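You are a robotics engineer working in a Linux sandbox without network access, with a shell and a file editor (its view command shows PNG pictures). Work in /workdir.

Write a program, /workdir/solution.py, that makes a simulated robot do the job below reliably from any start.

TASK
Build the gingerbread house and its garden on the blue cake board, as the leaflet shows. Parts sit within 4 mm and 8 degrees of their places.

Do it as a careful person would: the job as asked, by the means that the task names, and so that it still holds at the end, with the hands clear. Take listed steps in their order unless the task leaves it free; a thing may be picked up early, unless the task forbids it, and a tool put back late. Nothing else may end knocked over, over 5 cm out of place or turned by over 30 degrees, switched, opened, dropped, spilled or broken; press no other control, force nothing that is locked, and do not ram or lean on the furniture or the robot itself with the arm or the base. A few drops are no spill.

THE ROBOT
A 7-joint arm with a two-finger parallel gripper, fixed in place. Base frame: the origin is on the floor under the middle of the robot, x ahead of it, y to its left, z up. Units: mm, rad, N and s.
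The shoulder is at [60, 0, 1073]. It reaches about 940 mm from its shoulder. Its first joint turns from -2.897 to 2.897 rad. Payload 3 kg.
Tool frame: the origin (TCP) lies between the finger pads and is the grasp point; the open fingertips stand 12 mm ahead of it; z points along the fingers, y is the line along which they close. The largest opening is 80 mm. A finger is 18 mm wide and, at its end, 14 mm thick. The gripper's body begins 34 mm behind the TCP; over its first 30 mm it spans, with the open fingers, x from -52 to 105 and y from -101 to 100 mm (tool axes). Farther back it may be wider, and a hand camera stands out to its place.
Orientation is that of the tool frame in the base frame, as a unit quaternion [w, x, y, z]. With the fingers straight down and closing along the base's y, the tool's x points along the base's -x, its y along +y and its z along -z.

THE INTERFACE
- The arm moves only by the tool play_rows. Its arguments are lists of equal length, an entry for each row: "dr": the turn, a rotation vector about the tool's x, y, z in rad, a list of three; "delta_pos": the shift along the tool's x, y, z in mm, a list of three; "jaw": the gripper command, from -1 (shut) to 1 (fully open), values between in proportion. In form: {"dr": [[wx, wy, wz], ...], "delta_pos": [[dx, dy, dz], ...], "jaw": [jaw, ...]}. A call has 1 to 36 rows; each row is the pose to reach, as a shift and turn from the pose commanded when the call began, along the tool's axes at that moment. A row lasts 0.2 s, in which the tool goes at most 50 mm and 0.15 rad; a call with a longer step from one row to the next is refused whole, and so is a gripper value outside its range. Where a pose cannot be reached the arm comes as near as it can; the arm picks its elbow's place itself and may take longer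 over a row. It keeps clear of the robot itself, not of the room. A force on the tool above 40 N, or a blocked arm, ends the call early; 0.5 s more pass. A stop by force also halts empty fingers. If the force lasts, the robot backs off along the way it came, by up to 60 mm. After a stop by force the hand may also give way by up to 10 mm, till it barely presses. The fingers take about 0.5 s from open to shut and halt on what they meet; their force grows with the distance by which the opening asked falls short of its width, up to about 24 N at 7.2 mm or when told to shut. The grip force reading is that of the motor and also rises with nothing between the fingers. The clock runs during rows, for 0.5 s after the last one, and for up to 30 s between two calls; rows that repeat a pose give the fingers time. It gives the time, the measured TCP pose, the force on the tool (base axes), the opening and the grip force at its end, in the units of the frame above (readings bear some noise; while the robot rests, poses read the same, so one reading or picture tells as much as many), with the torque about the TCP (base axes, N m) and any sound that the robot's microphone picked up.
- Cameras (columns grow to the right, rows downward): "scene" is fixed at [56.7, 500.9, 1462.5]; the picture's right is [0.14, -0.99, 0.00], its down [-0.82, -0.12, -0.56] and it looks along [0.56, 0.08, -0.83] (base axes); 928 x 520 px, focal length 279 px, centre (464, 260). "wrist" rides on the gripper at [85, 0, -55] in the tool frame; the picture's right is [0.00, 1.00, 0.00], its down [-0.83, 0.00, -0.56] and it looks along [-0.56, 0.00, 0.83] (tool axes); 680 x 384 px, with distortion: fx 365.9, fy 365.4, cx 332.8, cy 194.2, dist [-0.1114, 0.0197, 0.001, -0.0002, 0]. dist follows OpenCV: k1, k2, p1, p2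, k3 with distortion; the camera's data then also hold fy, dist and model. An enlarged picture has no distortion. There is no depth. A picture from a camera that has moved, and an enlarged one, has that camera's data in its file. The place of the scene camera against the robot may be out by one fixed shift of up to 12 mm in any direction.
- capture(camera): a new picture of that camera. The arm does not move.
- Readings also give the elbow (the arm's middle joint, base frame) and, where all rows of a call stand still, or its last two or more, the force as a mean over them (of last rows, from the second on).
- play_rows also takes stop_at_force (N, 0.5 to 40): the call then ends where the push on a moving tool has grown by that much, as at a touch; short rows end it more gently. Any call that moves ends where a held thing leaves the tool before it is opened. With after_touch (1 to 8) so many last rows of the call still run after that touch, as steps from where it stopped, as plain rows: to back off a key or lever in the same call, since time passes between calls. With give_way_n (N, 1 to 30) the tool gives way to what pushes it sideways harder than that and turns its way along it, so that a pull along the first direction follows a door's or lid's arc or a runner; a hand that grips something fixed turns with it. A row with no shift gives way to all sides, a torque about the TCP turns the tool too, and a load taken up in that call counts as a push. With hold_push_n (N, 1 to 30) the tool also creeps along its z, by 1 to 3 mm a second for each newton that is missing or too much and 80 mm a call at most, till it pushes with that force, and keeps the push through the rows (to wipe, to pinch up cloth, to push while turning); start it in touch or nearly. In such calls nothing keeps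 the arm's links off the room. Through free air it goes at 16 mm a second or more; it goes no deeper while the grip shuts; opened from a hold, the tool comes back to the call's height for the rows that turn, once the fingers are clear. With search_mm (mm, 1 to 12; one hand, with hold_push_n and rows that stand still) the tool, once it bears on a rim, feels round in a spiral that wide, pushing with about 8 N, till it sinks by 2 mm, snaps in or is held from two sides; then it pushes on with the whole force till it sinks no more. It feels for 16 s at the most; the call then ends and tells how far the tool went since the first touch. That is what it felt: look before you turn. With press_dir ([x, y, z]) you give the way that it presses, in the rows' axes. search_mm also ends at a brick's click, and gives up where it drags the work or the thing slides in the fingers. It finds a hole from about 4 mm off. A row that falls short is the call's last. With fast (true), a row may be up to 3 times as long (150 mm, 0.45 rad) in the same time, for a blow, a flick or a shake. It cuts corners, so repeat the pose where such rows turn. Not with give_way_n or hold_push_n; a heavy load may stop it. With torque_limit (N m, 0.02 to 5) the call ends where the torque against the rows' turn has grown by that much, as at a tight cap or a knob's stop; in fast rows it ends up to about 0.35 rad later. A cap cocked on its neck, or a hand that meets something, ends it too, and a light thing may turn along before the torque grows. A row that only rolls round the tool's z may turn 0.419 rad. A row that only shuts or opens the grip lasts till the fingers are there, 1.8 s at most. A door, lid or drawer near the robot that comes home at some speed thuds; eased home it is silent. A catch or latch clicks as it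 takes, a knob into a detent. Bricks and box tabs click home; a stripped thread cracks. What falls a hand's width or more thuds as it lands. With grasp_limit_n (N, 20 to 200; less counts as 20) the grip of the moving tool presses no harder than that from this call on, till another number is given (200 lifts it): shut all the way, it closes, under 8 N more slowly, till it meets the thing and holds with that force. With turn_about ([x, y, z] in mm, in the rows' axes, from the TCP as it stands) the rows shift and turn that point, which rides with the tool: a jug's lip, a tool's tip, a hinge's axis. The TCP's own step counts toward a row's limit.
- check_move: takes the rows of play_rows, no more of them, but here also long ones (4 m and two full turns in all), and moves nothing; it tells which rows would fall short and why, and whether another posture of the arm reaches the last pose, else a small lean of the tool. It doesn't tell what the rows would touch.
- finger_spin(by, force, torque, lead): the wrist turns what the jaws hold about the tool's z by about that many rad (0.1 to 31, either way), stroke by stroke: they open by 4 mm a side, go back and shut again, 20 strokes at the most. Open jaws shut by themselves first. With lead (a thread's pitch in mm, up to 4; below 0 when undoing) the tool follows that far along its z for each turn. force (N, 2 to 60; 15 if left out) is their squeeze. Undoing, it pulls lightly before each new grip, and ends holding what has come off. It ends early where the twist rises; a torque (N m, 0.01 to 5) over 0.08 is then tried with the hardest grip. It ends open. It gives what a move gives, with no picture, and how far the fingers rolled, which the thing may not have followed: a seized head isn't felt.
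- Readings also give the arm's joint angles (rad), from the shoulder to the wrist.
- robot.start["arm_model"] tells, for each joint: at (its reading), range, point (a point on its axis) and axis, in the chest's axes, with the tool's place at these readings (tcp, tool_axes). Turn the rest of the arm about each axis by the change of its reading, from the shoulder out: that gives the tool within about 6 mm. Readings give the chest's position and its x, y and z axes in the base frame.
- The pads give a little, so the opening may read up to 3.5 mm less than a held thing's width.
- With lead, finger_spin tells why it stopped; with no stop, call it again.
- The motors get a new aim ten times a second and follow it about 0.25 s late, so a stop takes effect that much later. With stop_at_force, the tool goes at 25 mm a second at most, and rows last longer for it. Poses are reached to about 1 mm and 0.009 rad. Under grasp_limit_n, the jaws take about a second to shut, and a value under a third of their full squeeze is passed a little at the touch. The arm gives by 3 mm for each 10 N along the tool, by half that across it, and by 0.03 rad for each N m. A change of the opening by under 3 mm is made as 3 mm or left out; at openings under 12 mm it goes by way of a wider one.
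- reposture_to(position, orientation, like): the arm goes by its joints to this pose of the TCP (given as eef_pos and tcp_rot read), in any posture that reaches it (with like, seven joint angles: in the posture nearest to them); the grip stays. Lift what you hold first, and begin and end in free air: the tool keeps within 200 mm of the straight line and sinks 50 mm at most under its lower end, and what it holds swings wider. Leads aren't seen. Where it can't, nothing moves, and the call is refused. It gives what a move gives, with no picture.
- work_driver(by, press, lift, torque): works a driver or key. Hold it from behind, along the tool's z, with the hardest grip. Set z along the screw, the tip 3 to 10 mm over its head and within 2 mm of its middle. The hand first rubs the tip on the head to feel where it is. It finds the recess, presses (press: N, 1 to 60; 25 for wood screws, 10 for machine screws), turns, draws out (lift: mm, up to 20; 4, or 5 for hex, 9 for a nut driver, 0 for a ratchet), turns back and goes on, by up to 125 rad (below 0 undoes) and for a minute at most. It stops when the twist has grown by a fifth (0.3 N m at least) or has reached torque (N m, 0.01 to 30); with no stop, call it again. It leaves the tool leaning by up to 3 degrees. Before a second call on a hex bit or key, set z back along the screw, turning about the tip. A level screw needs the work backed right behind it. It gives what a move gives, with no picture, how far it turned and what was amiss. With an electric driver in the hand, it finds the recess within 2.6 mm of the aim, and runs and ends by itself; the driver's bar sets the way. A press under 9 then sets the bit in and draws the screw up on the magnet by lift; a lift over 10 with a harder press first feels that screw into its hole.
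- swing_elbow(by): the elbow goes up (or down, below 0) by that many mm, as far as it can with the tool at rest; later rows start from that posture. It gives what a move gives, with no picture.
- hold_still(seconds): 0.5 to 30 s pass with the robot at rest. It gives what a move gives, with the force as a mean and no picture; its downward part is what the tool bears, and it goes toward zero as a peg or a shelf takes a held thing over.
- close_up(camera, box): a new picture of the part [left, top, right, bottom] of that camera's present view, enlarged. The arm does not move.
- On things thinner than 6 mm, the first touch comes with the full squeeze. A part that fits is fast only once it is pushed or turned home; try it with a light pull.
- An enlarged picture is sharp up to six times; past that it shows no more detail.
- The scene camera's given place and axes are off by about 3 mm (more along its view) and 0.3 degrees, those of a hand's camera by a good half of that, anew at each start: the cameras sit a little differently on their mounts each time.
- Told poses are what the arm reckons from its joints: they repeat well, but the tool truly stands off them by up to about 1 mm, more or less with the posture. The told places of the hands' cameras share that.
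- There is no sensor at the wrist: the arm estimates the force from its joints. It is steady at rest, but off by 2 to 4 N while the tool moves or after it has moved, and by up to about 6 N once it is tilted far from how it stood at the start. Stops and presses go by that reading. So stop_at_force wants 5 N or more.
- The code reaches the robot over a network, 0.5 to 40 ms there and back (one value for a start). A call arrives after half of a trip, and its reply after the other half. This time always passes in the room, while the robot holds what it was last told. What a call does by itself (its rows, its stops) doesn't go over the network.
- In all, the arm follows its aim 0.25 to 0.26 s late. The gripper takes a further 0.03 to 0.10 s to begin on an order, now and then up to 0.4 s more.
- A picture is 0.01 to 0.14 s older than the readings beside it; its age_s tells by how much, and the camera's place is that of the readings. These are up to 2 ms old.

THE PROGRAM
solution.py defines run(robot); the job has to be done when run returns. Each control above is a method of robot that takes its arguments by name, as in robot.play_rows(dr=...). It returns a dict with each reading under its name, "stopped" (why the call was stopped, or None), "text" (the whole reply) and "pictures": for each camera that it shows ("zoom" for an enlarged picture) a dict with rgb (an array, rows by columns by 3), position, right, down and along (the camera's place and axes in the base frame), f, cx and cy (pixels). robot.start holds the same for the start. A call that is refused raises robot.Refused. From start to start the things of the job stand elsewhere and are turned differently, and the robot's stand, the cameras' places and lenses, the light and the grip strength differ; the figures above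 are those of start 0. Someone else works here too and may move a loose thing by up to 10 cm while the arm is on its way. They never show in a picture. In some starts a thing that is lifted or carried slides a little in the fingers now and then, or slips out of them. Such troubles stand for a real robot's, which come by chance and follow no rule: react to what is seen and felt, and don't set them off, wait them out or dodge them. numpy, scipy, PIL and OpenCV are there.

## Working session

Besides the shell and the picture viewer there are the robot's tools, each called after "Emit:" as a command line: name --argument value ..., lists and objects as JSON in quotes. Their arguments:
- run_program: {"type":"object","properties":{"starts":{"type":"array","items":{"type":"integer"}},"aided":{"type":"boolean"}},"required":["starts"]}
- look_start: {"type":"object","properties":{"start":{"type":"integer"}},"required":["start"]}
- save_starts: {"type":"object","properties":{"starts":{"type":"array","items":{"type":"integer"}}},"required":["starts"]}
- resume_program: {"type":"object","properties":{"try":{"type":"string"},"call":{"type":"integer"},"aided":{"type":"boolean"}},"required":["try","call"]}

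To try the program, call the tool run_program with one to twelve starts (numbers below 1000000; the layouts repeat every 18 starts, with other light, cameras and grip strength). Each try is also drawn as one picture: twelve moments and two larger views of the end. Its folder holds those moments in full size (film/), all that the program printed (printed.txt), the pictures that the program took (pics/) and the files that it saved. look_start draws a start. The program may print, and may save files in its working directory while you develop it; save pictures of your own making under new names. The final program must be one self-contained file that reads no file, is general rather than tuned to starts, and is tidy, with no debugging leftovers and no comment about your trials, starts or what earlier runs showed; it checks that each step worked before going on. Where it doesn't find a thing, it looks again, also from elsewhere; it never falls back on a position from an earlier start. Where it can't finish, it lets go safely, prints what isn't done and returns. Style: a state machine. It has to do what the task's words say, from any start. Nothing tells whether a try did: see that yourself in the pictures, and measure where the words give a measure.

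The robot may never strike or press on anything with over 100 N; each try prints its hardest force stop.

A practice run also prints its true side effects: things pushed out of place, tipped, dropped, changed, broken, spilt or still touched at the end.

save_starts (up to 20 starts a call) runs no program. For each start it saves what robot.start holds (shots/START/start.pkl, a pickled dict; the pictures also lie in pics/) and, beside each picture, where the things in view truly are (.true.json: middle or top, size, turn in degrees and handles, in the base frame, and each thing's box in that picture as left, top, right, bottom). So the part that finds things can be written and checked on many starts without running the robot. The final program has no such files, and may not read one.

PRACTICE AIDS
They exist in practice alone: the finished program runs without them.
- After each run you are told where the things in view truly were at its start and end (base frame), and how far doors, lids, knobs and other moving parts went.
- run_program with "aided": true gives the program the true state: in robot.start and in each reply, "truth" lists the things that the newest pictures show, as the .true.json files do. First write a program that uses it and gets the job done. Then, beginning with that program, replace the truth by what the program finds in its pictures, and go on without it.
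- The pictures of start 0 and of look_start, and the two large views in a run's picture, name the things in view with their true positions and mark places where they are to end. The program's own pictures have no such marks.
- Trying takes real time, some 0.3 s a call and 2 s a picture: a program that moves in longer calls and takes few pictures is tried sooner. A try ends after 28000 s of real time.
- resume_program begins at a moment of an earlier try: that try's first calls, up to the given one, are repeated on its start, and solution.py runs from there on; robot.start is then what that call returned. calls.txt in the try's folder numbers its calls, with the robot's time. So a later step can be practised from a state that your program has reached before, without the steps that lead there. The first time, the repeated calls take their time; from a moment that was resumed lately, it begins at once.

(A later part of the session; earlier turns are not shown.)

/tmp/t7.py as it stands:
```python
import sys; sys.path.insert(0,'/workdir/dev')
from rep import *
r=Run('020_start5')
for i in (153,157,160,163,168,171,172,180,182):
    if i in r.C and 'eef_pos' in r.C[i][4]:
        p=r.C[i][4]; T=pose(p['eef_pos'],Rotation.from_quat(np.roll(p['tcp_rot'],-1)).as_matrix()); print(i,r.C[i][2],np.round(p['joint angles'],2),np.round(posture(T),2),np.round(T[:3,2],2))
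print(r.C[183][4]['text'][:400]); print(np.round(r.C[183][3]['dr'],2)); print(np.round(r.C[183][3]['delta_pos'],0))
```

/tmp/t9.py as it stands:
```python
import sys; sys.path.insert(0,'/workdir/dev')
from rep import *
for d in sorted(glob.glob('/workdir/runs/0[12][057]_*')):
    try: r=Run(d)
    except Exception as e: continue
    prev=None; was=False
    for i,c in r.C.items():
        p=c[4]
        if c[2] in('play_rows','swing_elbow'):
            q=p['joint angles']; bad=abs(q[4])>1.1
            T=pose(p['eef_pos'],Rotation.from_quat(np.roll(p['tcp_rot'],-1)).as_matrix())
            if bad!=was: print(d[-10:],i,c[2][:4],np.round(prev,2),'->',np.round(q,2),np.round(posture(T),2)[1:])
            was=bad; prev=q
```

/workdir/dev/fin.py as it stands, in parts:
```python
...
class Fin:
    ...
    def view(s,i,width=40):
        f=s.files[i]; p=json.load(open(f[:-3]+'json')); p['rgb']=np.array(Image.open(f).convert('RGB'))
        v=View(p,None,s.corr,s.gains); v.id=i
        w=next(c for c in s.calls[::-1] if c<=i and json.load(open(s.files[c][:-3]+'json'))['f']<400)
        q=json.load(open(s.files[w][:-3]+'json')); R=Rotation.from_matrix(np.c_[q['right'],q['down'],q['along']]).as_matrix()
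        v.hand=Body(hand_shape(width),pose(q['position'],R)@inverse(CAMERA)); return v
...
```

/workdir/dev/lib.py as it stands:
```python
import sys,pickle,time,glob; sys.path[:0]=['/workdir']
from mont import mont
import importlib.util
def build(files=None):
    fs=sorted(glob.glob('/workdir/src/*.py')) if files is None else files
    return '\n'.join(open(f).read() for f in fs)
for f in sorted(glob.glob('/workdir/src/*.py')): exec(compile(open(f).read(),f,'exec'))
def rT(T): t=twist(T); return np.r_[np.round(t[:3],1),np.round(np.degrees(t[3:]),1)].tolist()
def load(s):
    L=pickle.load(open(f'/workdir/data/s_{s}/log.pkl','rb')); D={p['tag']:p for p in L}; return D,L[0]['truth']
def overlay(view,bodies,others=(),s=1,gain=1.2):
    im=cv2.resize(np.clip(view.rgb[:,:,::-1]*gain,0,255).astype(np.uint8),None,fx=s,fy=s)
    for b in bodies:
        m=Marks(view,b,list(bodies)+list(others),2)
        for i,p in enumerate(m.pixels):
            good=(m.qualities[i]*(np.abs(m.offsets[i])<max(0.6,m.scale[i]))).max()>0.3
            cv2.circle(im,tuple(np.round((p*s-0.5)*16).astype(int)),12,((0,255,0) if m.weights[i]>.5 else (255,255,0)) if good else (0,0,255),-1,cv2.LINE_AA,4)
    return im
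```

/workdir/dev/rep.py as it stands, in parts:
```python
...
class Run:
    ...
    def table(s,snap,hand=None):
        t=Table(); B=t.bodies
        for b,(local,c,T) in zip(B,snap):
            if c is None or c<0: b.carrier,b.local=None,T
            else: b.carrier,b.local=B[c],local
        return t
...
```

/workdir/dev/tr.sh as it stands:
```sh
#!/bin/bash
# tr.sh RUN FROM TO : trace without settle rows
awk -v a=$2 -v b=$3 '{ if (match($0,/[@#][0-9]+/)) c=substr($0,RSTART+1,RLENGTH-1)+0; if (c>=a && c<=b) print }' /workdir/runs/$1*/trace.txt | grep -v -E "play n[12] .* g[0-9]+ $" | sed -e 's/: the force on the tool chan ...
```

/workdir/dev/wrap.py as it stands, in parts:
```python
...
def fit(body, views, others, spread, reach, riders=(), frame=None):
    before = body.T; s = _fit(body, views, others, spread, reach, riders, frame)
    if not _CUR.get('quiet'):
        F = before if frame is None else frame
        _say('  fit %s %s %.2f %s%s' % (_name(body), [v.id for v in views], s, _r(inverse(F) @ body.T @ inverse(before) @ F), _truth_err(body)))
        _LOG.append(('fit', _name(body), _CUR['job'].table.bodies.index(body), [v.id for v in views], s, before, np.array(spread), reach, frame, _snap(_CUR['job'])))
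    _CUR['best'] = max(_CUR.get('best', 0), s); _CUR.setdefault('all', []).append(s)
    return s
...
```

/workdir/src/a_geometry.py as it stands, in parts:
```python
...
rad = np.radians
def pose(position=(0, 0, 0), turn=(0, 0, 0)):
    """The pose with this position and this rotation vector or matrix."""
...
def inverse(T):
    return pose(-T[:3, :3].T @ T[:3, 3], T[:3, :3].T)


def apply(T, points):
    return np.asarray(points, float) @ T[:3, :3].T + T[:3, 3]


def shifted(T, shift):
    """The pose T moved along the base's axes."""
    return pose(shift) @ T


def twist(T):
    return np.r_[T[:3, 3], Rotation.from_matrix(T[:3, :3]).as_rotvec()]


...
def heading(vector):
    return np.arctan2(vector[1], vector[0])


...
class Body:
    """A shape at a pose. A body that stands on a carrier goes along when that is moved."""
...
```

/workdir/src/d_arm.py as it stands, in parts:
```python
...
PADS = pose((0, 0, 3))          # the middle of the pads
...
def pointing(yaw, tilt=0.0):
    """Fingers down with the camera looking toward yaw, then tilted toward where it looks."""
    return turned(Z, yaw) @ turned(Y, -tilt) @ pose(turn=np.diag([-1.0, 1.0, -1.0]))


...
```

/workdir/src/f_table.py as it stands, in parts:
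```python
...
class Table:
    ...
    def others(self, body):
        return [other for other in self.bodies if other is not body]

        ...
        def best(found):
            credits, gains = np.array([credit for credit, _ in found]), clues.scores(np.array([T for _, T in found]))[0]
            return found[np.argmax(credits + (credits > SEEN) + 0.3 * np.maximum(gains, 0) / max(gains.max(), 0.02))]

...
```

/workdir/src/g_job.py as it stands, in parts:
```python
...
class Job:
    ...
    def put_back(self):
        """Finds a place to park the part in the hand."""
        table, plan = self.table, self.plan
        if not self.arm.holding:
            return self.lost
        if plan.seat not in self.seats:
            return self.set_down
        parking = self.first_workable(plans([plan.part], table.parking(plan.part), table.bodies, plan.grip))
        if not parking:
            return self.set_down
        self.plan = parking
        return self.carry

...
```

```bash
cd /workdir && dev/tr.sh 043_start213 495 560 | grep -v short; echo -----; dev/tr.sh 043_start215 580 612 | grep -v short; echo ----; dev/tr.sh 043_start218 535 620 | grep -v short
```

```text
   #495 play n8 d[4.0,0,10.2] f[-2.3,2.8,0.8] w33.3 g7 
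  held pale tree [496] as 0.92 best 0.92   err[0.1,-0.6,1.2] -0 t1
  fit board [496] 0.79 [-0.2 -0.1 0.6|0 0 0] err[-0.1,-0.6,1.3] -1 t0
  fit dark tree [496] 0.74 [0.1 0.1 0|0 0 0] err[-0.1,-0.8,0.6] -0 t0
INSERT @496 t795 real1971 
   #497 play n4 d[5.2,-0.1,13.2] f[-1.0,1.7,1.5] w33.3 g8 
  held pale tree [498] as 0.91 best 0.91   err[-0.3,-1.0,1.4] -0 t1
  fit board [498] 0.79 [0.3 0 0.5|0 0 0] err[0.1,-0.8,1.1] -1 t0
  fit dark tree [498] 0.75 [0 0.1 0|0 0 0] err[0.3,-1.0,0.5] -1 t0
   #499 play n11 d[5.5,-0.1,14.0] f[-1.3,2.8,3.2] w33.3 g7 
  held pale tree [500] as 0.90 best 0.91   err[-0.2,-0.4,1.0] -0 t1
  fit board [500] 0.75 [-0.3 0.2 0.5|0 0 0] err[0.1,-0.4,1.2] -1 t0
  fit dark tree [500] 0.69 [0 0.1 0|0 0 0] err[-0.7,-0.7,0.6] -1 t0
RELEASE @500 t801 real1999 pale tree off [-0.1 0.6 0.5|0.2 0.1 0.2]
   #501 play n3 d[0,0,0] f[0.7,2.8,-0.6] w42.2 g0 
   #502 play n13 d[-18.7,0.1,-47.7] f[0.2,2.4,0.8] w42.2 g0 
CHECK @502 t807 real2010 pale tree off [0 0 0|0 0 0]
   #504 play n11 d[30.8,2.2,-150.7] f[0.1,1.9,0.4] w42.2 g0 
   #508 play n18 d[-65.8,-9.0,30.3] f[-0.7,2.8,0.7] w42.2 g0 
   #509 play n17 d[0.1,-60.4,27.4] f[-0.3,2.5,0.9] w42.2 g0 
  fit board [505,506,510,511] 0.78 [0 0.7 -0.2|0 0.1 0.1] err[0.6,0.1,0.5] -0 t0
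  ident pale tree [505,506,510,511] True [0.87,0.87,0.87,0.87] [0.3 0.3 0.2|0.1 -0.1 0.3]  err[0.5,-0.2,-0.1] -0 t0
CHOOSE @511 t818 real2033 
APPROACH @512 t818 real2059 purple gumdrop grip [-0.8 0.8 20.8|-8.6 -20.9 -44.4] open 34/34 try 1
   #513 play n3 d[0,0,0] f[-0.8,3.0,0.7] w33.3 g0 
   #515 play n16 d[-19.3,130.8,47.8] f[-0.9,2.4,0.8] w33.3 g0 
   #516 play n15 d[95.2,80.3,18.5] f[-1.1,3.3,-0.9] w33.3 g0 
  fit purple gumdrop [517,518] 0.96 [-1.7 0.6 -1.3|0.3 0.6 -0.1]
  fit purple gumdrop [517,518] 0.96 [0.4 -0.4 0.1|0 0 0]
GRASP @518 t839 real2071 
   #519 play n3 d[19.1,-0.8,44.5] f[0.8,2.6,0.1] w33.3 g0 
  fit purple gumdrop [520,521] 00 [0 0 0|0 0 0]
SEEK @521 t840 real2075 
   #523 play n23 d[-54.6,74.8,-201.6] f[-0.5,3.2,-1.2] w33.3 g0 
   #526 play n18 d[-43.1,-70.5,-4.5] f[-1.1,1.5,1.0] w33.3 g0 
   #529 play n16 d[-66.1,33.7,-6.5] f[0,0,0.9] w33.3 g0 
   #530 play n15 d[4.3,66.4,0.3] f[-0.4,0.3,1.4] w33.3 g0 
  fit tray [524,527,531] 0.54 [-1.2 -2.3 0.1|0 0 -0.1]
  ident purple gumdrop [524,527,531] True [0,0.99,0.99,0.99] at[666.6 139.3 743.5|0.6 -0.4 -60.8] 
EXAMINE @531 t857 real2110 
   #533 play n10 d[-101.9,-4.3,76.5] f[-0.3,2.4,2.1] w33.3 g0 
   #537 play n26 d[-85.8,-67.6,4.4] f[-0.3,4.2,0.6] w33.3 g0 
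  ident purple gumdrop [535,539] True [0.95,0.94,0.95,0.95] at[666.0 139.5 744.2|0.2 0.1 43.2] 
CHOOSE @539 t873 real2137 
APPROACH @540 t873 real2164 orange gumdrop grip [0 -1.1 20.8|17.3 -17.3 88.8] open 34/34 try 1
   #541 play n3 d[0,0,0] f[-0.5,4.2,0.4] w33.3 g0 
   #543 play n26 d[-147.9,214.5,85.4] f[0.6,2.4,0.2] w33.3 g0 
  fit orange gumdrop [544,545] 0.87 [0.2 -1.6 -1.2|-0.2 0.1 -1.0]
  fit orange gumdrop [544,545] 0.87 [0 -0.2 -0.1|0 0 -0.3]
GRASP @545 t893 real2175 
   #546 play n3 d[19.5,-0.3,43.2] f[-1.0,1.6,1.0] w33.3 g0 
  fit orange gumdrop [547,548] 0.62 [-0.5 0 0|0 0 0]
  fit orange gumdrop [544,545,547,548] 0.75 [0.4 0 -0.1|-1.0 -0.3 -1.0]
  fit orange gumdrop [544,545,547,548] 0.74 [0 0 0|0 0 -0.4]
   #550 play n8 d[8.7,0,21.6] f[-0.9,1.7,0.7] w33.3 g0 
   #551 play n3 d[0,0,0] f[-1.0,1.7,0.7] w22.4 g0 
   #552 play n3 d[0,0,0] f[-0.9,1.7,0.6] w17.5 g6 
LIFT @552 t900 real2187 
   #553 play n6 d[-6.0,0,-14.8] f[0.1,1.7,-0.8] w17.5 g6 
   #554 play n5 d[-9.3,0,-23.2] f[-1.3,1.1,0.3] w17.5 g6 
CARRY @554 t903 real2194 
   #556 play n17 d[-131.5,-54.8,-11.7] f[0.6,0.7,1.9] w17.5 g6 
   #557 play n16 d[-85.1,57.2,76.9] f[-1.2,3.6,0.8] w17.5 g7 
  held orange gumdrop [558,559] as 0.60 best 0.60  
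  fit board [558] 0.89 [0.4 -0.8 0.7|0 0 0] err[0.3,-0.8,1.3] -0 t0
INSERT @559 t911 real2214 
   #560 play n6 d[7.7,0,19.2] f[-0.8,3.3,0.6] w17.5 g6 
  held orange gumdrop [561,562] as 0.58 best 0.58  
  fit board [561] 0.88 [0.2 -0.3 1.0|0 0.1 0] err[0.3,-1.1,1.6] -0 t0
-----
   #583 play n27 d[-62.1,-40.9,0.2] f[-0.9,1.1,2.5] w33.9 g0 
  fit board [580,581,584,585] 0.79 [0.2 0.7 0.5|0.1 0.1 0.1] err[0.1,-0.3,1.2] -0 t0
  ident orange gumdrop [580,581,584,585] True [0.78,0.78] [-0.1 0.1 0.2|0.9 1.1 113.0] 
CHOOSE @585 t948 real2275 
APPROACH @586 t948 real2284 yellow gumdrop grip [1.0 -0.4 20.8|30.1 -6.0 154.9] open 34/34 try 1
   #587 play n3 d[0,0,0] f[-0.8,1.2,2.3] w33.9 g0 
   #589 play n12 d[52.4,171.2,67.7] f[0.7,0.3,0] w33.9 g0 
  fit yellow gumdrop [590,591] 00 [-0.2 0.2 0.1|-0.1 -0.1 0]
SEEK @591 t957 real2291 
   #593 play n18 d[-61.8,26.9,-67.3] f[-1.9,-0.5,-0.7] w33.9 g0 
   #594 play n17 d[12.4,51.3,-69.3] f[-0.4,-2.1,1.3] w33.9 g0 
   #597 play n18 d[-42.8,-70.5,-4.5] f[0.1,-0.7,0.9] w33.9 g0 
   #600 play n16 d[-66.1,33.7,-6.5] f[-1.1,-3.1,1.0] w33.9 g0 
   #601 play n15 d[4.2,66.7,0.6] f[-0.9,-0.2,-0.3] w33.9 g0 
  fit board [595,598,602] 0.77 [-0.8 0.7 0|0 0 -0.1] err[-0.1,0.8,0.6] -0 t0
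  ident yellow gumdrop [595,598,602] True [0,0.98,0.99,0.99] at[406.6 295.7 739.7|2.4 -0.4 -17.7] 
EXAMINE @602 t977 real2327 
   #604 play n11 d[70.0,-4.2,97.1] f[-0.9,-0.9,0.8] w33.9 g0 
   #608 play n26 d[-85.5,-68.1,4.4] f[-0.3,-0.5,0.6] w33.9 g0 
  ident yellow gumdrop [606,610] True [0.98,0.99,0.98,0.99] at[406.7 294.9 740.9|0.7 0 1.2] 
CHOOSE @610 t994 real2356 
APPROACH @611 t994 real2372 yellow gumdrop grip [0.8 -0.8 20.8|25.8 -10.7 133.0] open 34/34 try 2
   #612 play n3 d[0,0,0] f[-0.2,-0.4,0.6] w33.9 g0 
----
   #535 play n24 d[57.2,352.9,91.0] f[-1.2,-0.2,1.5] w33.2 g0 
  fit yellow gumdrop [536,537] 0.91 [1.5 1.3 -1.1|0.5 0.5 0.4]
  fit yellow gumdrop [536,537] 0.91 [-0.2 -0.2 0|0 0 0.1]
GRASP @537 t923 real2277 
   #538 play n3 d[19.9,-1.1,43.4] f[-1.5,-0.2,1.4] w33.2 g0 
  fit yellow gumdrop [539,540] 0.86 [0.2 0.3 0|0 0 0]
  fit yellow gumdrop [536,537,539,540] 0.89 [-0.4 -0.3 -0.6|1.0 -2.4 -0.3]
  fit yellow gumdrop [536,537,539,540] 0.89 [-0.1 -0.1 -0.2|0 0 0.3]
   #541 play n8 d[8.8,0,21.6] f[-1.7,0.7,0.7] w33.2 g0 
   #542 play n3 d[0,0,0] f[-1.5,0.7,0.7] w22.4 g0 
   #543 play n3 d[0,0,0] f[-1.5,0.7,0.6] w17.3 g13 
LIFT @543 t930 real2287 
   #544 play n6 d[-6.0,0,-14.8] f[-1.5,-0.1,-1.3] w17.3 g13 
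   #545 play n5 d[-9.4,0,-23.1] f[-0.5,0.5,-1.7] w17.3 g13 
CARRY @545 t933 real2294 
   #547 play n19 d[-141.3,37.7,56.3] f[-0.4,0.7,0.4] w17.3 g13 
   #548 play n18 d[-95.3,14.5,19.2] f[-1.4,1.6,2.0] w17.3 g14 
  held yellow gumdrop [549,550] as 0.69 best 0.72  
  fit board [549] 0.83 [-0.6 0.3 0.7|0 -0.1 0] err[-1.4,-0.4,1.3] 0 t0
INSERT @550 t942 real2317 
   #551 play n6 d[8.1,0,19.7] f[-2.1,2.1,0.9] w17.3 g13 
  held yellow gumdrop [552,553] as 0.70 best 0.71  
  fit board [552] 0.84 [-0.5 0.2 0.4|0 -0.1 -0.1] err[-1.5,0.1,1.0] 0 t0
   #555 play n7 d[3.5,0,8.7] f[-0.3,3.1,3.7] w17.3 g13 
  held yellow gumdrop [556,557] as 0.49 best 0.56  
  fit board [556] 0.85 [0.3 0.3 0.5|0 -0.1 0] err[-1.1,0.1,1.2] 0 t0
BACK_OFF @557 t948 real2335 
   #558 play n8 d[-11.6,0,-28.4] f[-0.6,2.2,-0.9] w17.3 g13 
  held yellow gumdrop [559,560] as 0.70 best 0.72  
  fit board [559] 0.84 [0.1 -0.5 0.3|0 -0.1 0] err[-1.4,-0.4,1.0] 0 t0
INSERT @560 t950 real2346 
   #561 play n6 d[8.0,0,19.5] f[-1.0,2.5,0.7] w17.3 g13 
  held yellow gumdrop [562,563] as 0.67 best 0.71  
  fit board [562] 0.85 [-0.3 0.5 0.6|0 -0.1 0] err[-1.2,0.2,1.2] 0 t0
   #564 play n7 d[3.7,0,9.2] f[1.5,3.1,4.3] w17.3 g14 
  held yellow gumdrop [565,566] as 0.52 best 0.55  
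  fit board [565] 0.84 [0.2 0.1 0.7|0 -0.1 0] err[-1.1,0.1,1.3] 0 t0
BACK_OFF @566 t956 real2364 
   #567 play n8 d[-11.5,-0.1,-28.3] f[-1.5,0,0.3] w17.3 g13 
  held yellow gumdrop [568,569] as 0.65 best 0.70  
  fit board [568] 0.83 [0.1 -0.3 0.3|0 -0.1 0] err[-1.3,-0.2,0.9] 0 t0
INSERT @569 t959 real2374 
   #570 play n6 d[7.9,0.1,19.6] f[-1.8,0.4,2.1] w17.3 g13 
  held yellow gumdrop [571,572] as 0.69 best 0.72  
  fit board [571] 0.84 [-0.2 0.2 0.5|0 -0.1 0.1] err[-1.2,0.1,1.2] 0 t0
   #574 play n7 d[3.6,0,8.8] f[0.3,3.4,8.0] w17.3 g13 
  held yellow gumdrop [575,576] as 0.54 best 0.57  
  fit board [575] 0.85 [0.1 0 0.4|0 -0.1 -0.1] err[-1.2,0,1.1] 0 t0
BACK_OFF @576 t965 real2395 
   #577 play n8 d[-11.1,0.1,-27.2] f[-1.3,1.9,-1.0] w17.3 g13 
  held yellow gumdrop [578,579] as 0.69 best 0.71  
  fit board [578] 0.83 [0.3 -0.1 0.3|0 0 0.1] err[-1.0,-0.3,1.0] 0 t0
INSERT @579 t968 real2406 
   #580 play n5 d[7.5,0,18.3] f[-1.4,1.8,0.2] w17.3 g13 
  held yellow gumdrop [581,582] as 0.68 best 0.71  
  fit board [581] 0.84 [-0.5 0.2 0.4|0 -0.1 0] err[-1.2,0.2,1.1] 0 t0
   #584 play n7 d[3.5,0,8.6] f[-1.5,2.9,0.5] w17.3 g14 
  held yellow gumdrop [585,586] as 0.48 best 0.51  
  fit board [585] 0.84 [0 -0.1 0.6|0 -0.1 -0.1] err[-1.3,0.1,1.3] 0 t0
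RELEASE @586 t974 real2424 yellow gumdrop off [-1.5 -0.4 1.8|-0.1 -0.1 -0.1]
   #587 play n3 d[0,0,0] f[-1.4,3.0,0.5] w33.2 g0 
   #588 play n7 d[-10.3,0.1,-25.3] f[-0.7,1.5,-1.8] w33.2 g0 
CHECK @588 t978 real2431 yellow gumdrop off [0 0 0|0 0 0]
   #590 play n17 d[-2.3,27.0,-100.7] f[-1.4,0.2,-0.5] w33.2 g0 
   #594 play n22 d[-44.7,-44.7,0] f[-0.7,1.1,-0.8] w33.2 g0 
  fit board [591,592,595,596] 0.78 [-0.4 -0.6 -0.4|0 0 -0.1] err[-2.1,0,0.3] 0 t0
  ident yellow gumdrop [591,592,595,596] True [0.84,0.84] [0.3 -0.9 0.9|0.3 -3.5 -168.5] 
SEEK @596 t988 real2449 
   #598 play n17 d[-1.4,67.1,-96.4] f[-2.1,0.9,-0.7] w33.2 g0 
   #599 swin n0 d[0] f[-2.2,1.0,-0.7] w33.2 g0 
   #602 play n18 d[-43.1,-70.8,-4.2] f[-1.5,2.1,0.1] w33.2 g0 
   #605 play n16 d[-66.1,33.7,-6.5] f[-0.9,-0.5,0.1] w33.2 g0 
   #606 play n15 d[4.2,66.8,0.2] f[-1.0,-0.5,-0.2] w33.2 g0 
  fit board [600,603,607] 0.72 [-0.3 -0.4 -0.4|0 0.1 0] err[-2.6,0,0.2] 0 t0
  ident yellow gumdrop [600,603,607] True [0.91,0.92,0.91,0.94] [-0.3 -2.7 -0.7|1.0 14.0 172.1] 
EXAMINE @607 t1006 real2487 
   #609 play n9 d[-17.6,-13.8,75.5] f[0.1,0.6,0.3] w33.2 g0 
   #613 play n26 d[-85.7,-67.7,4.6] f[-0.4,1.4,-0.1] w33.2 g0 
  ident yellow gumdrop [611,615] True [0.82,0.84,0.85,0.85] [-0.5 -0.3 1.0|0.1 0.7 174.5] 
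CHOOSE @615 t1022 real2517 
APPROACH @616 t1022 real2542 purple gumdrop grip [-1.1 0 20.8|0 -22.0 0] open 28/34 try 1
   #617 play n3 d[0,0,0] f[-0.4,1.4,-0.1] w28.1 g0 
   #619 play n17 d[102.6,-92.7,75.7] f[-1.3,1.7,1.0] w28.1 g0 
   #620 swin n0 d[0] f[-0.6,1.3,-0.8] w28.1 g0 
  fit purple gumdrop [621,622] 0.76 [-2.5 -1.5 -1.8|-1.8 2.8 -0.1]
  fit purple gumdrop [621,622] 0.77 [0.8 0.2 0.2|0 0 -0.2]
```

```bash
cd /workdir && grep "^APPROACH" runs/043_start220/trace.txt | grep stick; ./py rep.py 043_start220 3 0.7 1194 1205 1208 1223 1226 r1226; dev/tr.sh 043_start220 1489 1530 | grep -v short
```

```text
APPROACH @1148 t1808 real4101 candy stick grip [1.1 0.5 45.7|-32.8 -6.5 -154.4] open 26/26 try 1
APPROACH @1184 t1862 real4202 candy stick grip [0.9 0.9 45.7|-9.4 22.7 44.3] open 26/26 try 1
APPROACH @1528 t2238 real5218 candy stick grip [-0.0 11.3 48.0|-33.7 -33.7 -85.3] open 26/26 try 0
APPROACH @1568 t2317 real5328 candy stick grip [-1.1 0.5 45.7|-32.8 6.5 154.4] open 26/26 try 3
BACK_OFF @1489 t2182 real5043 
   #1490 play n7 d[8.6,0.1,-23.3] f[-0.5,-0.8,-0.9] w11.2 g15 
  held candy stick [1491,1492] as 0.72 best 0.75   err[5.7,3.3,-1.4] -0 t18
  fit rack [1491] 0.82 [0 0.2 0.6|0 0 0]
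INSERT @1492 t2185 real5050 
   #1493 play n6 d[-7.3,-0.1,19.7] f[0.8,0.7,0.7] w11.2 g15 
  held candy stick [1494,1495] as 0.72 best 0.75   err[5.3,3.4,-1.1] -0 t18
  fit rack [1494] 0.80 [0.1 -0.5 0|0 0 0]
   #1497 play n11 d[-5.6,-0.1,15.1] f[0.8,0,1.0] w11.2 g15 
  held candy stick [1498,1499] as 0.62 best 0.62   err[7.5,4.3,-1.8] 1 t22
  fit rack [1498] 0.83 [0 0.3 -0.2|0 0 0]
RELEASE @1499 t2191 real5068 candy stick off [-0.5 -2.4 -1.6|0.1 0.1 -0.1]
   #1500 play n3 d[0,0,0] f[1.4,0.3,0.6] w26.3 g0 
   #1501 play n10 d[13.0,0.1,-34.9] f[0.5,-1.7,-0.3] w26.3 g0 
CHECK @1501 t2196 real5075 candy stick off [0 0 0|0 0 0]
   #1503 play n10 d[67.9,-2.4,-53.3] f[1.1,0.2,-2.0] w26.3 g0 
   #1507 play n22 d[-44.6,-45.2,0] f[0.5,-0.5,0.5] w26.3 g0 
  fit rack [1504,1505,1508,1509] 0.52 [0.3 0.6 -0.1|0 0 0.2]
  ident candy stick [1504,1505,1508,1509] False [0.31,0.3,0.35,0.35] at[0 0 -5000.0|0 0 0] 
SEEK @1509 t2203 real5089 
   #1511 play n18 d[-4.0,67.7,-83.6] f[1.6,0.4,-2.0] w26.3 g0 
   #1514 play n18 d[-43.0,-70.6,-4.2] f[-0.6,-1.2,-1.1] w26.3 g0 
   #1517 play n16 d[-66.1,33.8,-6.6] f[1.1,-0.5,-1.3] w26.3 g0 
   #1518 play n15 d[4.3,66.3,0.6] f[2.0,-1.2,-0.4] w26.3 g0 
  fit rack [1512,1515,1519] 0.74 [0.2 -0.2 -0.1|0 0 -0.1]
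  ident candy stick [1512,1515,1519] True [0.23,0.24,0.29,0.78] at[159.8 480.6 769.3|45.5 100.9 96.6]  err[1.8,-0.9,0.1] 0 t90
EXAMINE @1519 t2220 real5122 
   #1521 play n9 d[-11.1,-19.8,71.3] f[0.8,-0.3,0.2] w26.3 g0 
   #1525 play n26 d[-85.7,-67.8,4.3] f[0.1,-0.9,-0.7] w26.3 g0 
  ident candy stick [1523,1527] True [0.9,0.87,0.92,0.93] at[159.6 480.8 768.6|45.1 99.5 97.5]  err[1.7,-0.7,0] 0 t90
CHOOSE @1527 t2238 real5154 
APPROACH @1528 t2238 real5218 candy stick grip [0 11.3 48.0|-33.7 -33.7 -85.3] open 26/26 try 0
   #1529 play n3 d[0,0,0] f[0.2,-1.0,-0.8] w26.3 g0 
```

View /workdir/m.png

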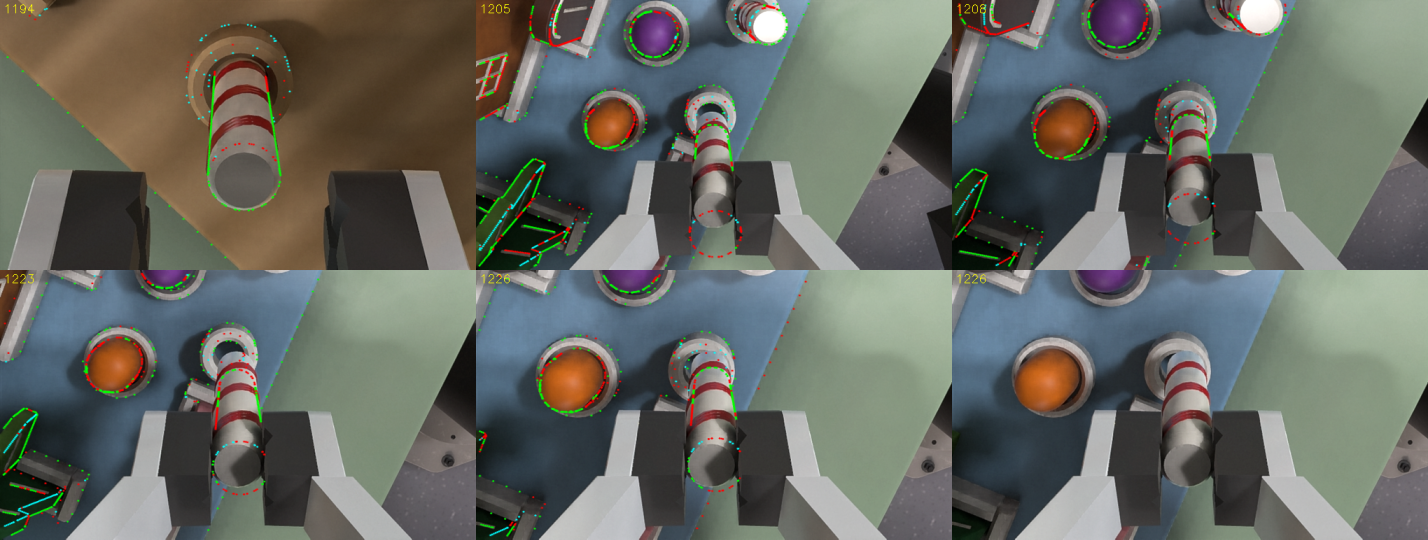

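```bash
cd /workdir && cat dev/t7.py; echo ------; cat dev/t9.py; echo -----; cat dev/rep.py
```

```text
"""replay held fits: t7.py name runs..."""
from rep import *
name=sys.argv[1]; E=[]; import os; exec(os.environ.get("PRE",""))
for d in sorted(sum([glob.glob(f'/workdir/runs/{a}_*') for a in sys.argv[2:]],[])):
    r=Run(d); S=r.S
    for k,e in enumerate(S):
        if e[1]!='carry' or S[k-1][1]!='lift': continue
        t=r.table(e[3]['snap']); pl=e[3]['plan']; p=t.parts[pl['part']]
        if p.name!=name: continue
        local=e[3]['snap'][t.bodies.index(p)][0]; ids=[i for i in sorted(r.V) if i>e[2]][:4]; out=[]
        for a in (0,2):
            if len(ids)<a+2 or r.V[ids[a+1]][3]<400 or r.V[ids[a]][8] not in('carry','insert'): break
            V=[r.view(i) for i in ids[a:a+2]]; t=r.table(r.V[ids[a]][9]); p=t.parts[pl['part']]; H=V[0].hand.T; p.put(H@local,None); b=p.T
            tr=min(r.V[ids[a+1]][10] or r.V[ids[a]][10],key=lambda x:np.linalg.norm(x['centre']-p.centre)); e0=p.centre-tr['centre']
            t.refit_held(p,pl['grip']['squash'],V,H@PADS); local=inverse(H)@p.T
            out.append('-' if gap(b,p.T)[0]<0.01 else 'MOVED %s err %s->%s t%s'%(rT(inverse(H@PADS)@p.T@inverse(b)@H@PADS),e0.round(1).tolist(),(p.centre-tr['centre']).round(1).tolist(),tr['tilt']))
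        E.append(out)
        if any(x!='-' for x in out): print(d[-12:],ids[0],out)
print(len(E),'picks')
------
from rep import *
r=Run(sys.argv[1]); name=sys.argv[2]
for i in sorted(r.V):
    e=r.V[i]
    if not int(sys.argv[3])<=i<=int(sys.argv[4]) or not e[10]: continue
    nxt=[x for x in r.L[r.L.index(e) if 0 else [id(y) for y in r.L].index(id(e)):] if x[0]=='fit'][0]
    t=r.table(nxt[9]); p=[b for b,s in zip(t.bodies,nxt[9]) if s[1]==-1]
    if not p: continue
    p=p[0]; tr=min(e[10],key=lambda x:np.linalg.norm(x['centre']-p.centre)); tb=[x for x in e[10] if 'board' in x['name']]
    if not tb: continue
    B=pose((*tb[0]['centre'][:2],754),t.board.T[:3,:3])
    print(i,e[8][:6],'true',apply(inverse(B),tr['centre']).round(1),'tilt',tr['tilt'],'yaw %.1f'%(tr['yaw']-tb[0]['yaw']),'model',apply(inverse(t.board.T),p.centre).round(1),rT(inverse(t.board.T)@p.T@turned(Z,-heading((inverse(t.board.T)@p.T)[:3,0])))[3:5],'tcp',rT(inverse(B)@e[5])[:3],'hand tilt',np.degrees((inverse(B)@e[5])[:2,2]).round(1))
-----
from lib import *
import json,os
from PIL import Image
class Run:
    def __init__(s,run):
        s.dir=glob.glob(f'/workdir/runs/{run}*')[0] if not os.path.isdir(run) else run
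        s.L=pickle.load(open(s.dir+'/log.pkl','rb')); s.V={e[1]:e for e in s.L if e[0]=='view'}; s.C={e[1]:e for e in s.L if e[0]=='call'}
        s.F=[e for e in s.L if e[0]=='fit']; s.S=[e for e in s.L if e[0]=='state']
        s.files=dict(zip(sorted(s.V),sorted(glob.glob(s.dir+'/pics/*_zoom.png'),key=lambda f:int(os.path.basename(f).split('_')[0]))[-len(s.V):]))
    def view(s,i):
        e=s.V[i]; f=s.files[i]; p=json.load(open(f[:-3]+'json')); p['rgb']=np.array(Image.open(f).convert('RGB'))
        v=View(p,Body(hand_shape(round(e[6])),e[5]),gains=e[7]); v.T=e[2]; v.id=i; return v
    def table(s,snap,hand=None):
        t=Table(); B=t.bodies
        for b,(local,c,T) in zip(B,snap):
            if c is None or c<0: b.carrier,b.local=None,T
            else: b.carrier,b.local=B[c],local
        return t
    def after(s,i):
        f=[e for e in s.F if max(e[3])==i or i in e[3][-2:]]
        return s.table(f[-1][9] if f else s.V[i][9])
if __name__=='__main__':
    # rep.py RUN cols scale ids... (prefix r = raw)
    r=Run(sys.argv[1]); ims=[]
    for a in sys.argv[4:]:
        i=int(a.lstrip('r')); v=r.view(i); t=r.after(i)
        im=np.clip(v.rgb[:,:,::-1]*1.2,0,255).astype(np.uint8) if a[0]=='r' else overlay(v,[b for b in t.bodies[1:] if b.found],[TABLE])
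        cv2.putText(im,str(i),(5,18),0,0.55,(0,255,255),1); ims.append(im)
    mont(ims,'/workdir/m.png',int(sys.argv[2]),float(sys.argv[3]))
```

```bash
cd /workdir && ls runs | tr '\n' ' ' | cut -c1-1500; cat > dev/hs.py <<'E'
"""dataset of held views with truth: hs.py name runs"""
from rep import *
def cases(name,runs,per=6):
    for d in sorted(sum([glob.glob(f'/workdir/runs/{a}_*') for a in runs],[])):
        if not os.path.exists(d+'/log.pkl'): continue
        r=Run(d); S=r.S
        if len(r.files)<len(r.V): continue
        for k,e in enumerate(S):
            if e[1]!='carry' or S[k-1][1]!='lift': continue
            t=r.table(e[3]['snap']); pl=e[3]['plan']; p=t.parts[pl['part']]
            if p.name!=name: continue
            bi=t.bodies.index(p); local=e[3]['snap'][bi][0]
            end=next((x[2] for x in S[k:] if x[1] in('release','lost','set_down','end')),1e9)
            ids=[i for i in sorted(r.V) if e[2]<i<=end]; groups=[]
            for i in ids:
                if groups and groups[-1][-1]==i-1 and r.V[i][3]>400: groups[-1].append(i)
                else: groups.append([i])
            yield r,d[-12:],pl,bi,local,groups
def truth_pose(r,i,local,bi):
    e=r.V[i]; H=e[5]; t=r.table(e[9]); p=t.bodies[bi]; T=H@local; c=apply(T,p.shape.centre)
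    L=[x for x in (e[10] or []) if x['name']=='candy stick' and np.linalg.norm(x['centre']-c)<30]
    if not L: return None
    tr=min(L,key=lambda x:np.linalg.norm(x['centre']-c)); best=None
    for th in np.radians(np.arange(-35,35,0.25)):
        a=(H@pose(turn=Y*th)@local)[:3,2]; tilt=np.degrees(np.arccos(min(1,a[2])))
        pad=apply(H@PADS,[0,0,0]); v=pad-tr['centre']; lat=np.linalg.norm(v-(v@a)*a)
        cost=(tilt-tr['tilt'])**2+(lat/1.2)**2
        if best is None or cost<best[0]: best=cost,th,a,lat
    return np.array(tr['centre']),best[2],np.degrees(best[1])
if __name__=='__main__':
    for r,n,pl,bi,local,groups in cases('candy stick',sys.argv[1:]):
        out=[]
        for g in groups:
            tp=truth_pose(r,g[-1],local,bi)
            if tp is None: out.append('?'); continue
            T=r.V[g[-1]][5]@local; s=(apply(T,[0,0,28])-tp[0])@tp[1]
            out.append('%d:%.0f/%.0f'%(g[-1],s,tp[2]))
        print(n,'tilt %.0f z%.0f'%(np.degrees(twist(inverse(local)@inverse(pointing(heading(-(inverse(local))[:3,0]))))[3:5]@[0,1]) if 0 else np.degrees(np.arctan2(local[0,2],-local[2,2])),apply(inverse(local)@PADS,[0,0,0])[2]),len(groups),' '.join(out[:3]+out[3::6]))
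E
./py hs.py 039 041 042 043
```

```text
002_start15 003_start4 004_start4 005_start3 006_start5 007_start4 008_start4 009_start0 009_start1 009_start2 009_start3 009_start4 009_start5 009_start6 009_start7 009_start8 010_start10 010_start11 010_start12 010_start13 010_start14 010_start15 010_start16 010_start17 010_start9 011_start3 012_start3 013_start3 014_start3 015_start1 015_start2 015_start3 016_start3 017_start1 017_start2 017_start3 018_start3 019_start3 020_start1 020_start2 020_start3 020_start5 021_start1 021_start2 021_start3 021_start5 021_start7 022_start1 022_start2 022_start3 022_start5 023_start1 023_start2 023_start3 023_start5 024_start1 024_start2 024_start3 024_start5 024_start7 024_start9 025_start0 025_start10 025_start14 025_start15 025_start4 025_start6 025_start8 025_start9 026_start0 026_start15 026_start8 027_start11 027_start12 027_start13 027_start16 027_start17 028_start10 028_start11 028_start12 028_start13 028_start16 028_start17 028_start33 028_start6 029_start1 029_start2 029_start5 030_start1 030_start10 030_start13 030_start16 030_start5 030_start6 031_start11 031_start40 031_start41 031_start43 031_start44 031_start45 031_start50 031_start6 032_start10 032_start12 032_start40 032_start41 032_start44 032_start45 033_start10 033_start12 033_start40 033_start41 033_start44 033_start45 034_start10 034_start12 034_start3 034_start7 035_start11 036_start100 036_start101 036_start102 036_start103 036_start104 036_start105 036_start106 036_start107 036_start108 036_start109 036_start11
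039_start142 tilt 12 z42 0 
039_start142 tilt 0 z42 0 
039_start142 tilt 66 z46 3 1823:2/4 1826:2/4 1833:2/4
039_start142 tilt -24 z42 3 1860:1/-0 1862:1/-0 1865:1/-0
039_start142 tilt 90 z10 3 1952:0/-2 1954:-0/-2 1956:0/-2
039_start142 tilt 0 z42 3 2003:-12/0 2006:-12/0 2009:-12/0
039_start143 tilt -0 z42 0 
039_start143 tilt -12 z43 0 
039_start143 tilt -0 z42 3 1948:0/-2 1951:-0/-2 1955:0/-2
039_start143 tilt -79 z44 3 2012:1/-1 2014:0/-1 2016:0/-2
039_start143 tilt -55 z45 36 2051:2/-35 2054:2/-35 2058:2/-35 2068:2/-35 2090:2/-35 2116:1/-35 2136:1/-35 2167:1/-35 2190:2/-35
039_start143 tilt -0 z42 3 2288:-12/0 2291:-11/0 2294:-12/0
039_start144 tilt 12 z42 0 
039_start144 tilt 12 z42 0 
039_start144 tilt -0 z42 3 1874:-1/0 1877:-1/0 1882:-0/-1
039_start144 tilt 114 z28 3 1930:-1/2 1933:-1/2 1937:-1/-0
039_start144 tilt 0 z42 3 1994:-2/-1 1997:-1/-1 2001:-1/-4
039_start145 tilt 0 z42 0 
039_start145 tilt -0 z42 0 
039_start145 tilt -0 z42 3 2751:0/-1 2754:1/-0 2758:1/-3
039_start146 tilt 12 z42 0 
039_start146 tilt 12 z42 0 
039_start146 tilt -44 z29 3 1533:-1/35 1536:-0/35 1539:0/-35
039_start146 tilt -0 z42 3 1605:-9/-35 1608:-9/-35 1611:-9/-35
039_start147 tilt -0 z42 0 
039_start147 tilt -0 z42 3 2331:-1/0 2334:0/0 2338:-0/1
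039_start147 tilt -0 z42 0 
039_start147 tilt 0 z42 3 2406:-2/0 2409:-2/0 2414:-1/-0
042_start201 tilt 24 z43 3 764:0/0 767:0/0 772:0/0
042_start201 tilt 24 z43 45 802:-0/1 805:-0/0 809:-0/1 816:0/0 836:-0/1 861:-1/1 881:-1/1 911:-1/0 931:-1/1 966:-5/8
042_start201 tilt 24 z43 3 1015:1/1 1018:0/1 1025:1/-2
042_start202 tilt 24 z43 3 735:1/0 738:0/0 742:0/0
042_start202 tilt -24 z42 3 770:0/0 772:-0/0 775:0/0
042_start208 tilt 12 z43 3 819:0/0 822:0/0 827:1/0
042_start208 tilt 12 z43 3 859:-0/0 862:-0/0 866:0/0
042_start212 tilt 24 z43 3 794:-0/0 797:0/0 804:0/-0
042_start212 tilt 12 z43 3 834:-0/0 837:0/0 842:0/0
042_start213 tilt -24 z43 3 739:-0/0 741:-0/0 744:0/1
042_start213 tilt 24 z43 24 777:-0/0 780:-0/0 787:0/0 794:-1/0 815:-1/1 843:-1/2 863:-2/3
042_start214 tilt -24 z43 3 826:0/0 828:0/0 831:1/0
042_start214 tilt 24 z43 6 863:1/0 866:0/0 871:-0/0 880:-0/-0
042_start215 tilt 24 z43 72 763:0/0 766:0/0 771:0/0 781:1/0 802:1/0 829:-0/-1 850:-1/-0 874:-1/-1 895:-1/-1 927:-6/8 951:-5/8 980:-6/8 1003:-6/8 1031:-6/7 1059:-14/2
042_start215 tilt -24 z43 3 1111:0/0 1114:0/0 1118:1/1
042_start215 tilt -44 z45 3 1176:3/-35 1179:4/-35 1186:2/-35
042_start215 tilt 24 z43 3 1215:-1/-35 1218:-1/-35 1223:1/35
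042_start216 tilt 24 z43 48 752:-0/1 755:-0/1 759:0/0 767:-0/0 787:-0/1 814:-1/1 837:-1/2 865:-1/2 887:-2/2 916:-2/4 936:-2/4
042_start216 tilt 12 z43 3 975:0/0 978:0/0 982:0/-0
042_start216 tilt 24 z43 6 1010:0/-0 1013:0/-0 1017:-0/-5 1024:-0/-1
042_start217 tilt -24 z43 3 806:1/0 808:1/0 815:1/-3
042_start217 tilt 24 z43 3 847:1/0 850:-0/0 853:0/1
042_start218 tilt 24 z43 3 940:1/0 943:1/0 947:1/-1
042_start218 tilt -24 z43 3 976:-1/0 978:-0/0 980:0/0
042_start219 tilt 24 z43 3 752:-0/0 755:-0/0 758:0/0
042_start219 tilt 24 z43 48 789:0/1 792:0/1 800:-0/0 807:-1/0 829:-0/0 854:-0/-0 875:-1/-0 900:-1/-1 920:-1/-2 948:-2/-2 968:-2/-1
042_start219 tilt 24 z43 12 1004:-0/1 1007:-0/1 1011:-1/-1 1018:-1/-1 1040:-0/-2
042_start220 tilt 24 z43 24 1188:12/2 1191:12/2 1197:12/3 1204:12/3 1227:12/4 1251:11/4 1272:11/4
042_start220 tilt 24 z43 3 1309:0/2 1312:-0/1 1315:0/0
043_start201 tilt 24 z43 3 789:0/0 792:0/0 798:0/-2
043_start201 tilt 24 z43 3 830:-1/-0 833:-0/-0 837:-0/-1
043_start213 tilt -24 z43 3 822:-1/0 824:-0/0 827:0/-2
043_start213 tilt 24 z43 3 861:-1/0 864:-1/0 867:-0/1
043_start215 tilt -24 z43 3 779:-0/0 781:0/0 785:-0/-1
043_start215 tilt 24 z43 3 814:1/0 817:0/0 821:1/0
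043_start216 tilt 24 z42 3 790:1/0 793:1/0 797:1/1
043_start216 tilt 12 z43 3 827:0/-0 830:-0/-0 834:0/-2
043_start218 tilt 24 z43 3 873:0/0 876:-0/0 880:0/0
043_start218 tilt -24 z43 3 912:0/0 914:1/0 917:1/-0
043_start219 tilt 24 z43 3 761:-0/0 764:0/0 768:0/0
043_start219 tilt 12 z43 3 797:0/0 800:0/0 803:1/0
043_start220 tilt -24 z43 3 1167:-1/-0 1169:-1/-0 1172:-0/-0
043_start220 tilt 24 z44 69 1205:8/1 1208:9/1 1216:9/1 1223:10/0 1246:10/0 1276:9/1 1296:10/0 1327:9/1 1351:9/1 1380:9/4 1403:8/7 1433:8/11 1454:9/15 1479:9/18
043_start220 tilt -43 z46 3 1550:1/-4 1553:1/-4 1557:2/-5
043_start220 tilt 24 z43 3 1586:15/1 1589:16/1 1594:16/-0
043_start221 tilt 24 z43 3 752:-1/0 755:0/0 759:-0/0
043_start221 tilt 12 z43 3 788:-1/0 791:-0/0 796:-0/0
043_start222 tilt 24 z43 3 755:1/0 758:1/0 762:1/0
043_start222 tilt -24 z43 3 793:-0/0 795:-0/0 799:0/-2
043_start223 tilt 24 z43 3 784:0/-0 787:-0/-0 790:0/-0
043_start223 tilt 24 z43 3 819:0/0 822:1/0 829:0/-0
043_start224 tilt 24 z43 3 764:-0/0 767:0/0 771:1/0
043_start224 tilt 24 z43 3 803:0/0 806:0/0 811:0/0
043_start225 tilt 12 z43 3 740:1/-0 743:-0/-0 747:1/-2
043_start225 tilt 24 z43 3 777:-0/0 780:0/0 784:0/0
```

```bash
cd /workdir && cat > dev/hs2.py <<'E'
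from hs import *
def scan(run,i0):
    for r,n,pl,bi,local,groups in cases('candy stick',[run[:3]]):
        if not n.endswith(run[3:]): continue
        for g in groups:
            if g[-1] not in i0: continue
            V=[r.view(i) for i in g]; t=r.table(r.V[g[0]][9]); p=t.bodies[bi]; H=V[0].hand.T; pads=H@PADS; T0=H@local
            print(n,g)
            for th in (-6,-3,0,3,6):
                row=[]
                for s in range(-2,18,2):
                    b=Body(p.shape,pads@pose(turn=Y*rad(th))@inverse(pads)@shifted(T0,-T0[:3,2]*s))
                    row.append('%.2f'%fit(b,V,t.others(p),(0.3,0.2,0.4,0.001,0.003,0.001),2.5,frame=pads))
                print('%3d'%th,' '.join(row))
import glob as G
_g=G.glob
for run,ids in (('043_start220',(1205,1208,1223,1589)),('042_start220',(1188,1191))):
    G.glob=lambda p,run=run:[x for x in _g(p) if not p.endswith('_*') or x.endswith(run)]
    scan(run,ids)
E
./py hs2.py
```

```text
043_start220 [1204, 1205]
 -6 0.38 0.42 0.47 0.53 0.53 0.63 0.73 0.72 0.71 0.64
 -3 0.44 0.54 0.62 0.65 0.66 0.66 0.67 0.66 0.61 0.56
  0 0.55 0.57 0.58 0.55 0.53 0.53 0.63 0.61 0.58 0.57
  3 0.47 0.45 0.44 0.49 0.54 0.56 0.64 0.55 0.44 0.42
  6 0.40 0.47 0.47 0.51 0.42 0.44 0.50 0.46 0.38 0.36
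043_start220 [1207, 1208]
 -6 0.35 0.38 0.44 0.48 0.48 0.61 0.70 0.68 0.64 0.62
 -3 0.41 0.50 0.58 0.61 0.60 0.59 0.60 0.57 0.51 0.49
  0 0.52 0.53 0.50 0.47 0.47 0.48 0.56 0.59 0.55 0.55
  3 0.40 0.40 0.41 0.45 0.45 0.51 0.61 0.58 0.52 0.52
  6 0.37 0.39 0.40 0.40 0.39 0.49 0.56 0.49 0.43 0.43
043_start220 [1222, 1223]
 -6 0.36 0.40 0.44 0.49 0.50 0.55 0.58 0.66 0.67 0.67
 -3 0.43 0.49 0.59 0.64 0.65 0.65 0.63 0.62 0.63 0.61
  0 0.55 0.59 0.61 0.58 0.55 0.55 0.56 0.66 0.65 0.62
  3 0.53 0.47 0.47 0.52 0.57 0.58 0.59 0.57 0.53 0.48
  6 0.44 0.48 0.52 0.56 0.49 0.47 0.51 0.50 0.47 0.42
043_start220 [1588, 1589]
 -6 0.34 0.36 0.41 0.50 0.56 0.58 0.59 0.58 0.59 0.56
 -3 0.46 0.51 0.54 0.59 0.57 0.49 0.47 0.46 0.49 0.51
  0 0.50 0.51 0.42 0.44 0.46 0.49 0.51 0.51 0.53 0.49
  3 0.34 0.39 0.43 0.49 0.51 0.51 0.43 0.47 0.49 0.59
  6 0.39 0.43 0.46 0.41 0.39 0.38 0.35 0.38 0.43 0.54
042_start220 [1187, 1188]
 -6 0.42 0.46 0.51 0.55 0.57 0.61 0.72 0.73 0.73 0.71
 -3 0.45 0.54 0.63 0.66 0.68 0.66 0.63 0.62 0.61 0.55
  0 0.56 0.57 0.59 0.56 0.52 0.52 0.56 0.61 0.58 0.57
  3 0.50 0.44 0.45 0.49 0.54 0.55 0.58 0.52 0.45 0.43
  6 0.41 0.46 0.47 0.51 0.42 0.41 0.46 0.45 0.38 0.36
042_start220 [1190, 1191]
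 -6 0.38 0.42 0.46 0.50 0.52 0.54 0.66 0.68 0.68 0.65
 -3 0.43 0.49 0.59 0.63 0.63 0.62 0.58 0.58 0.57 0.52
  0 0.54 0.55 0.55 0.52 0.49 0.49 0.57 0.58 0.57 0.54
  3 0.48 0.42 0.43 0.48 0.50 0.52 0.53 0.53 0.49 0.50
  6 0.38 0.43 0.45 0.49 0.43 0.41 0.47 0.44 0.38 0.38
```

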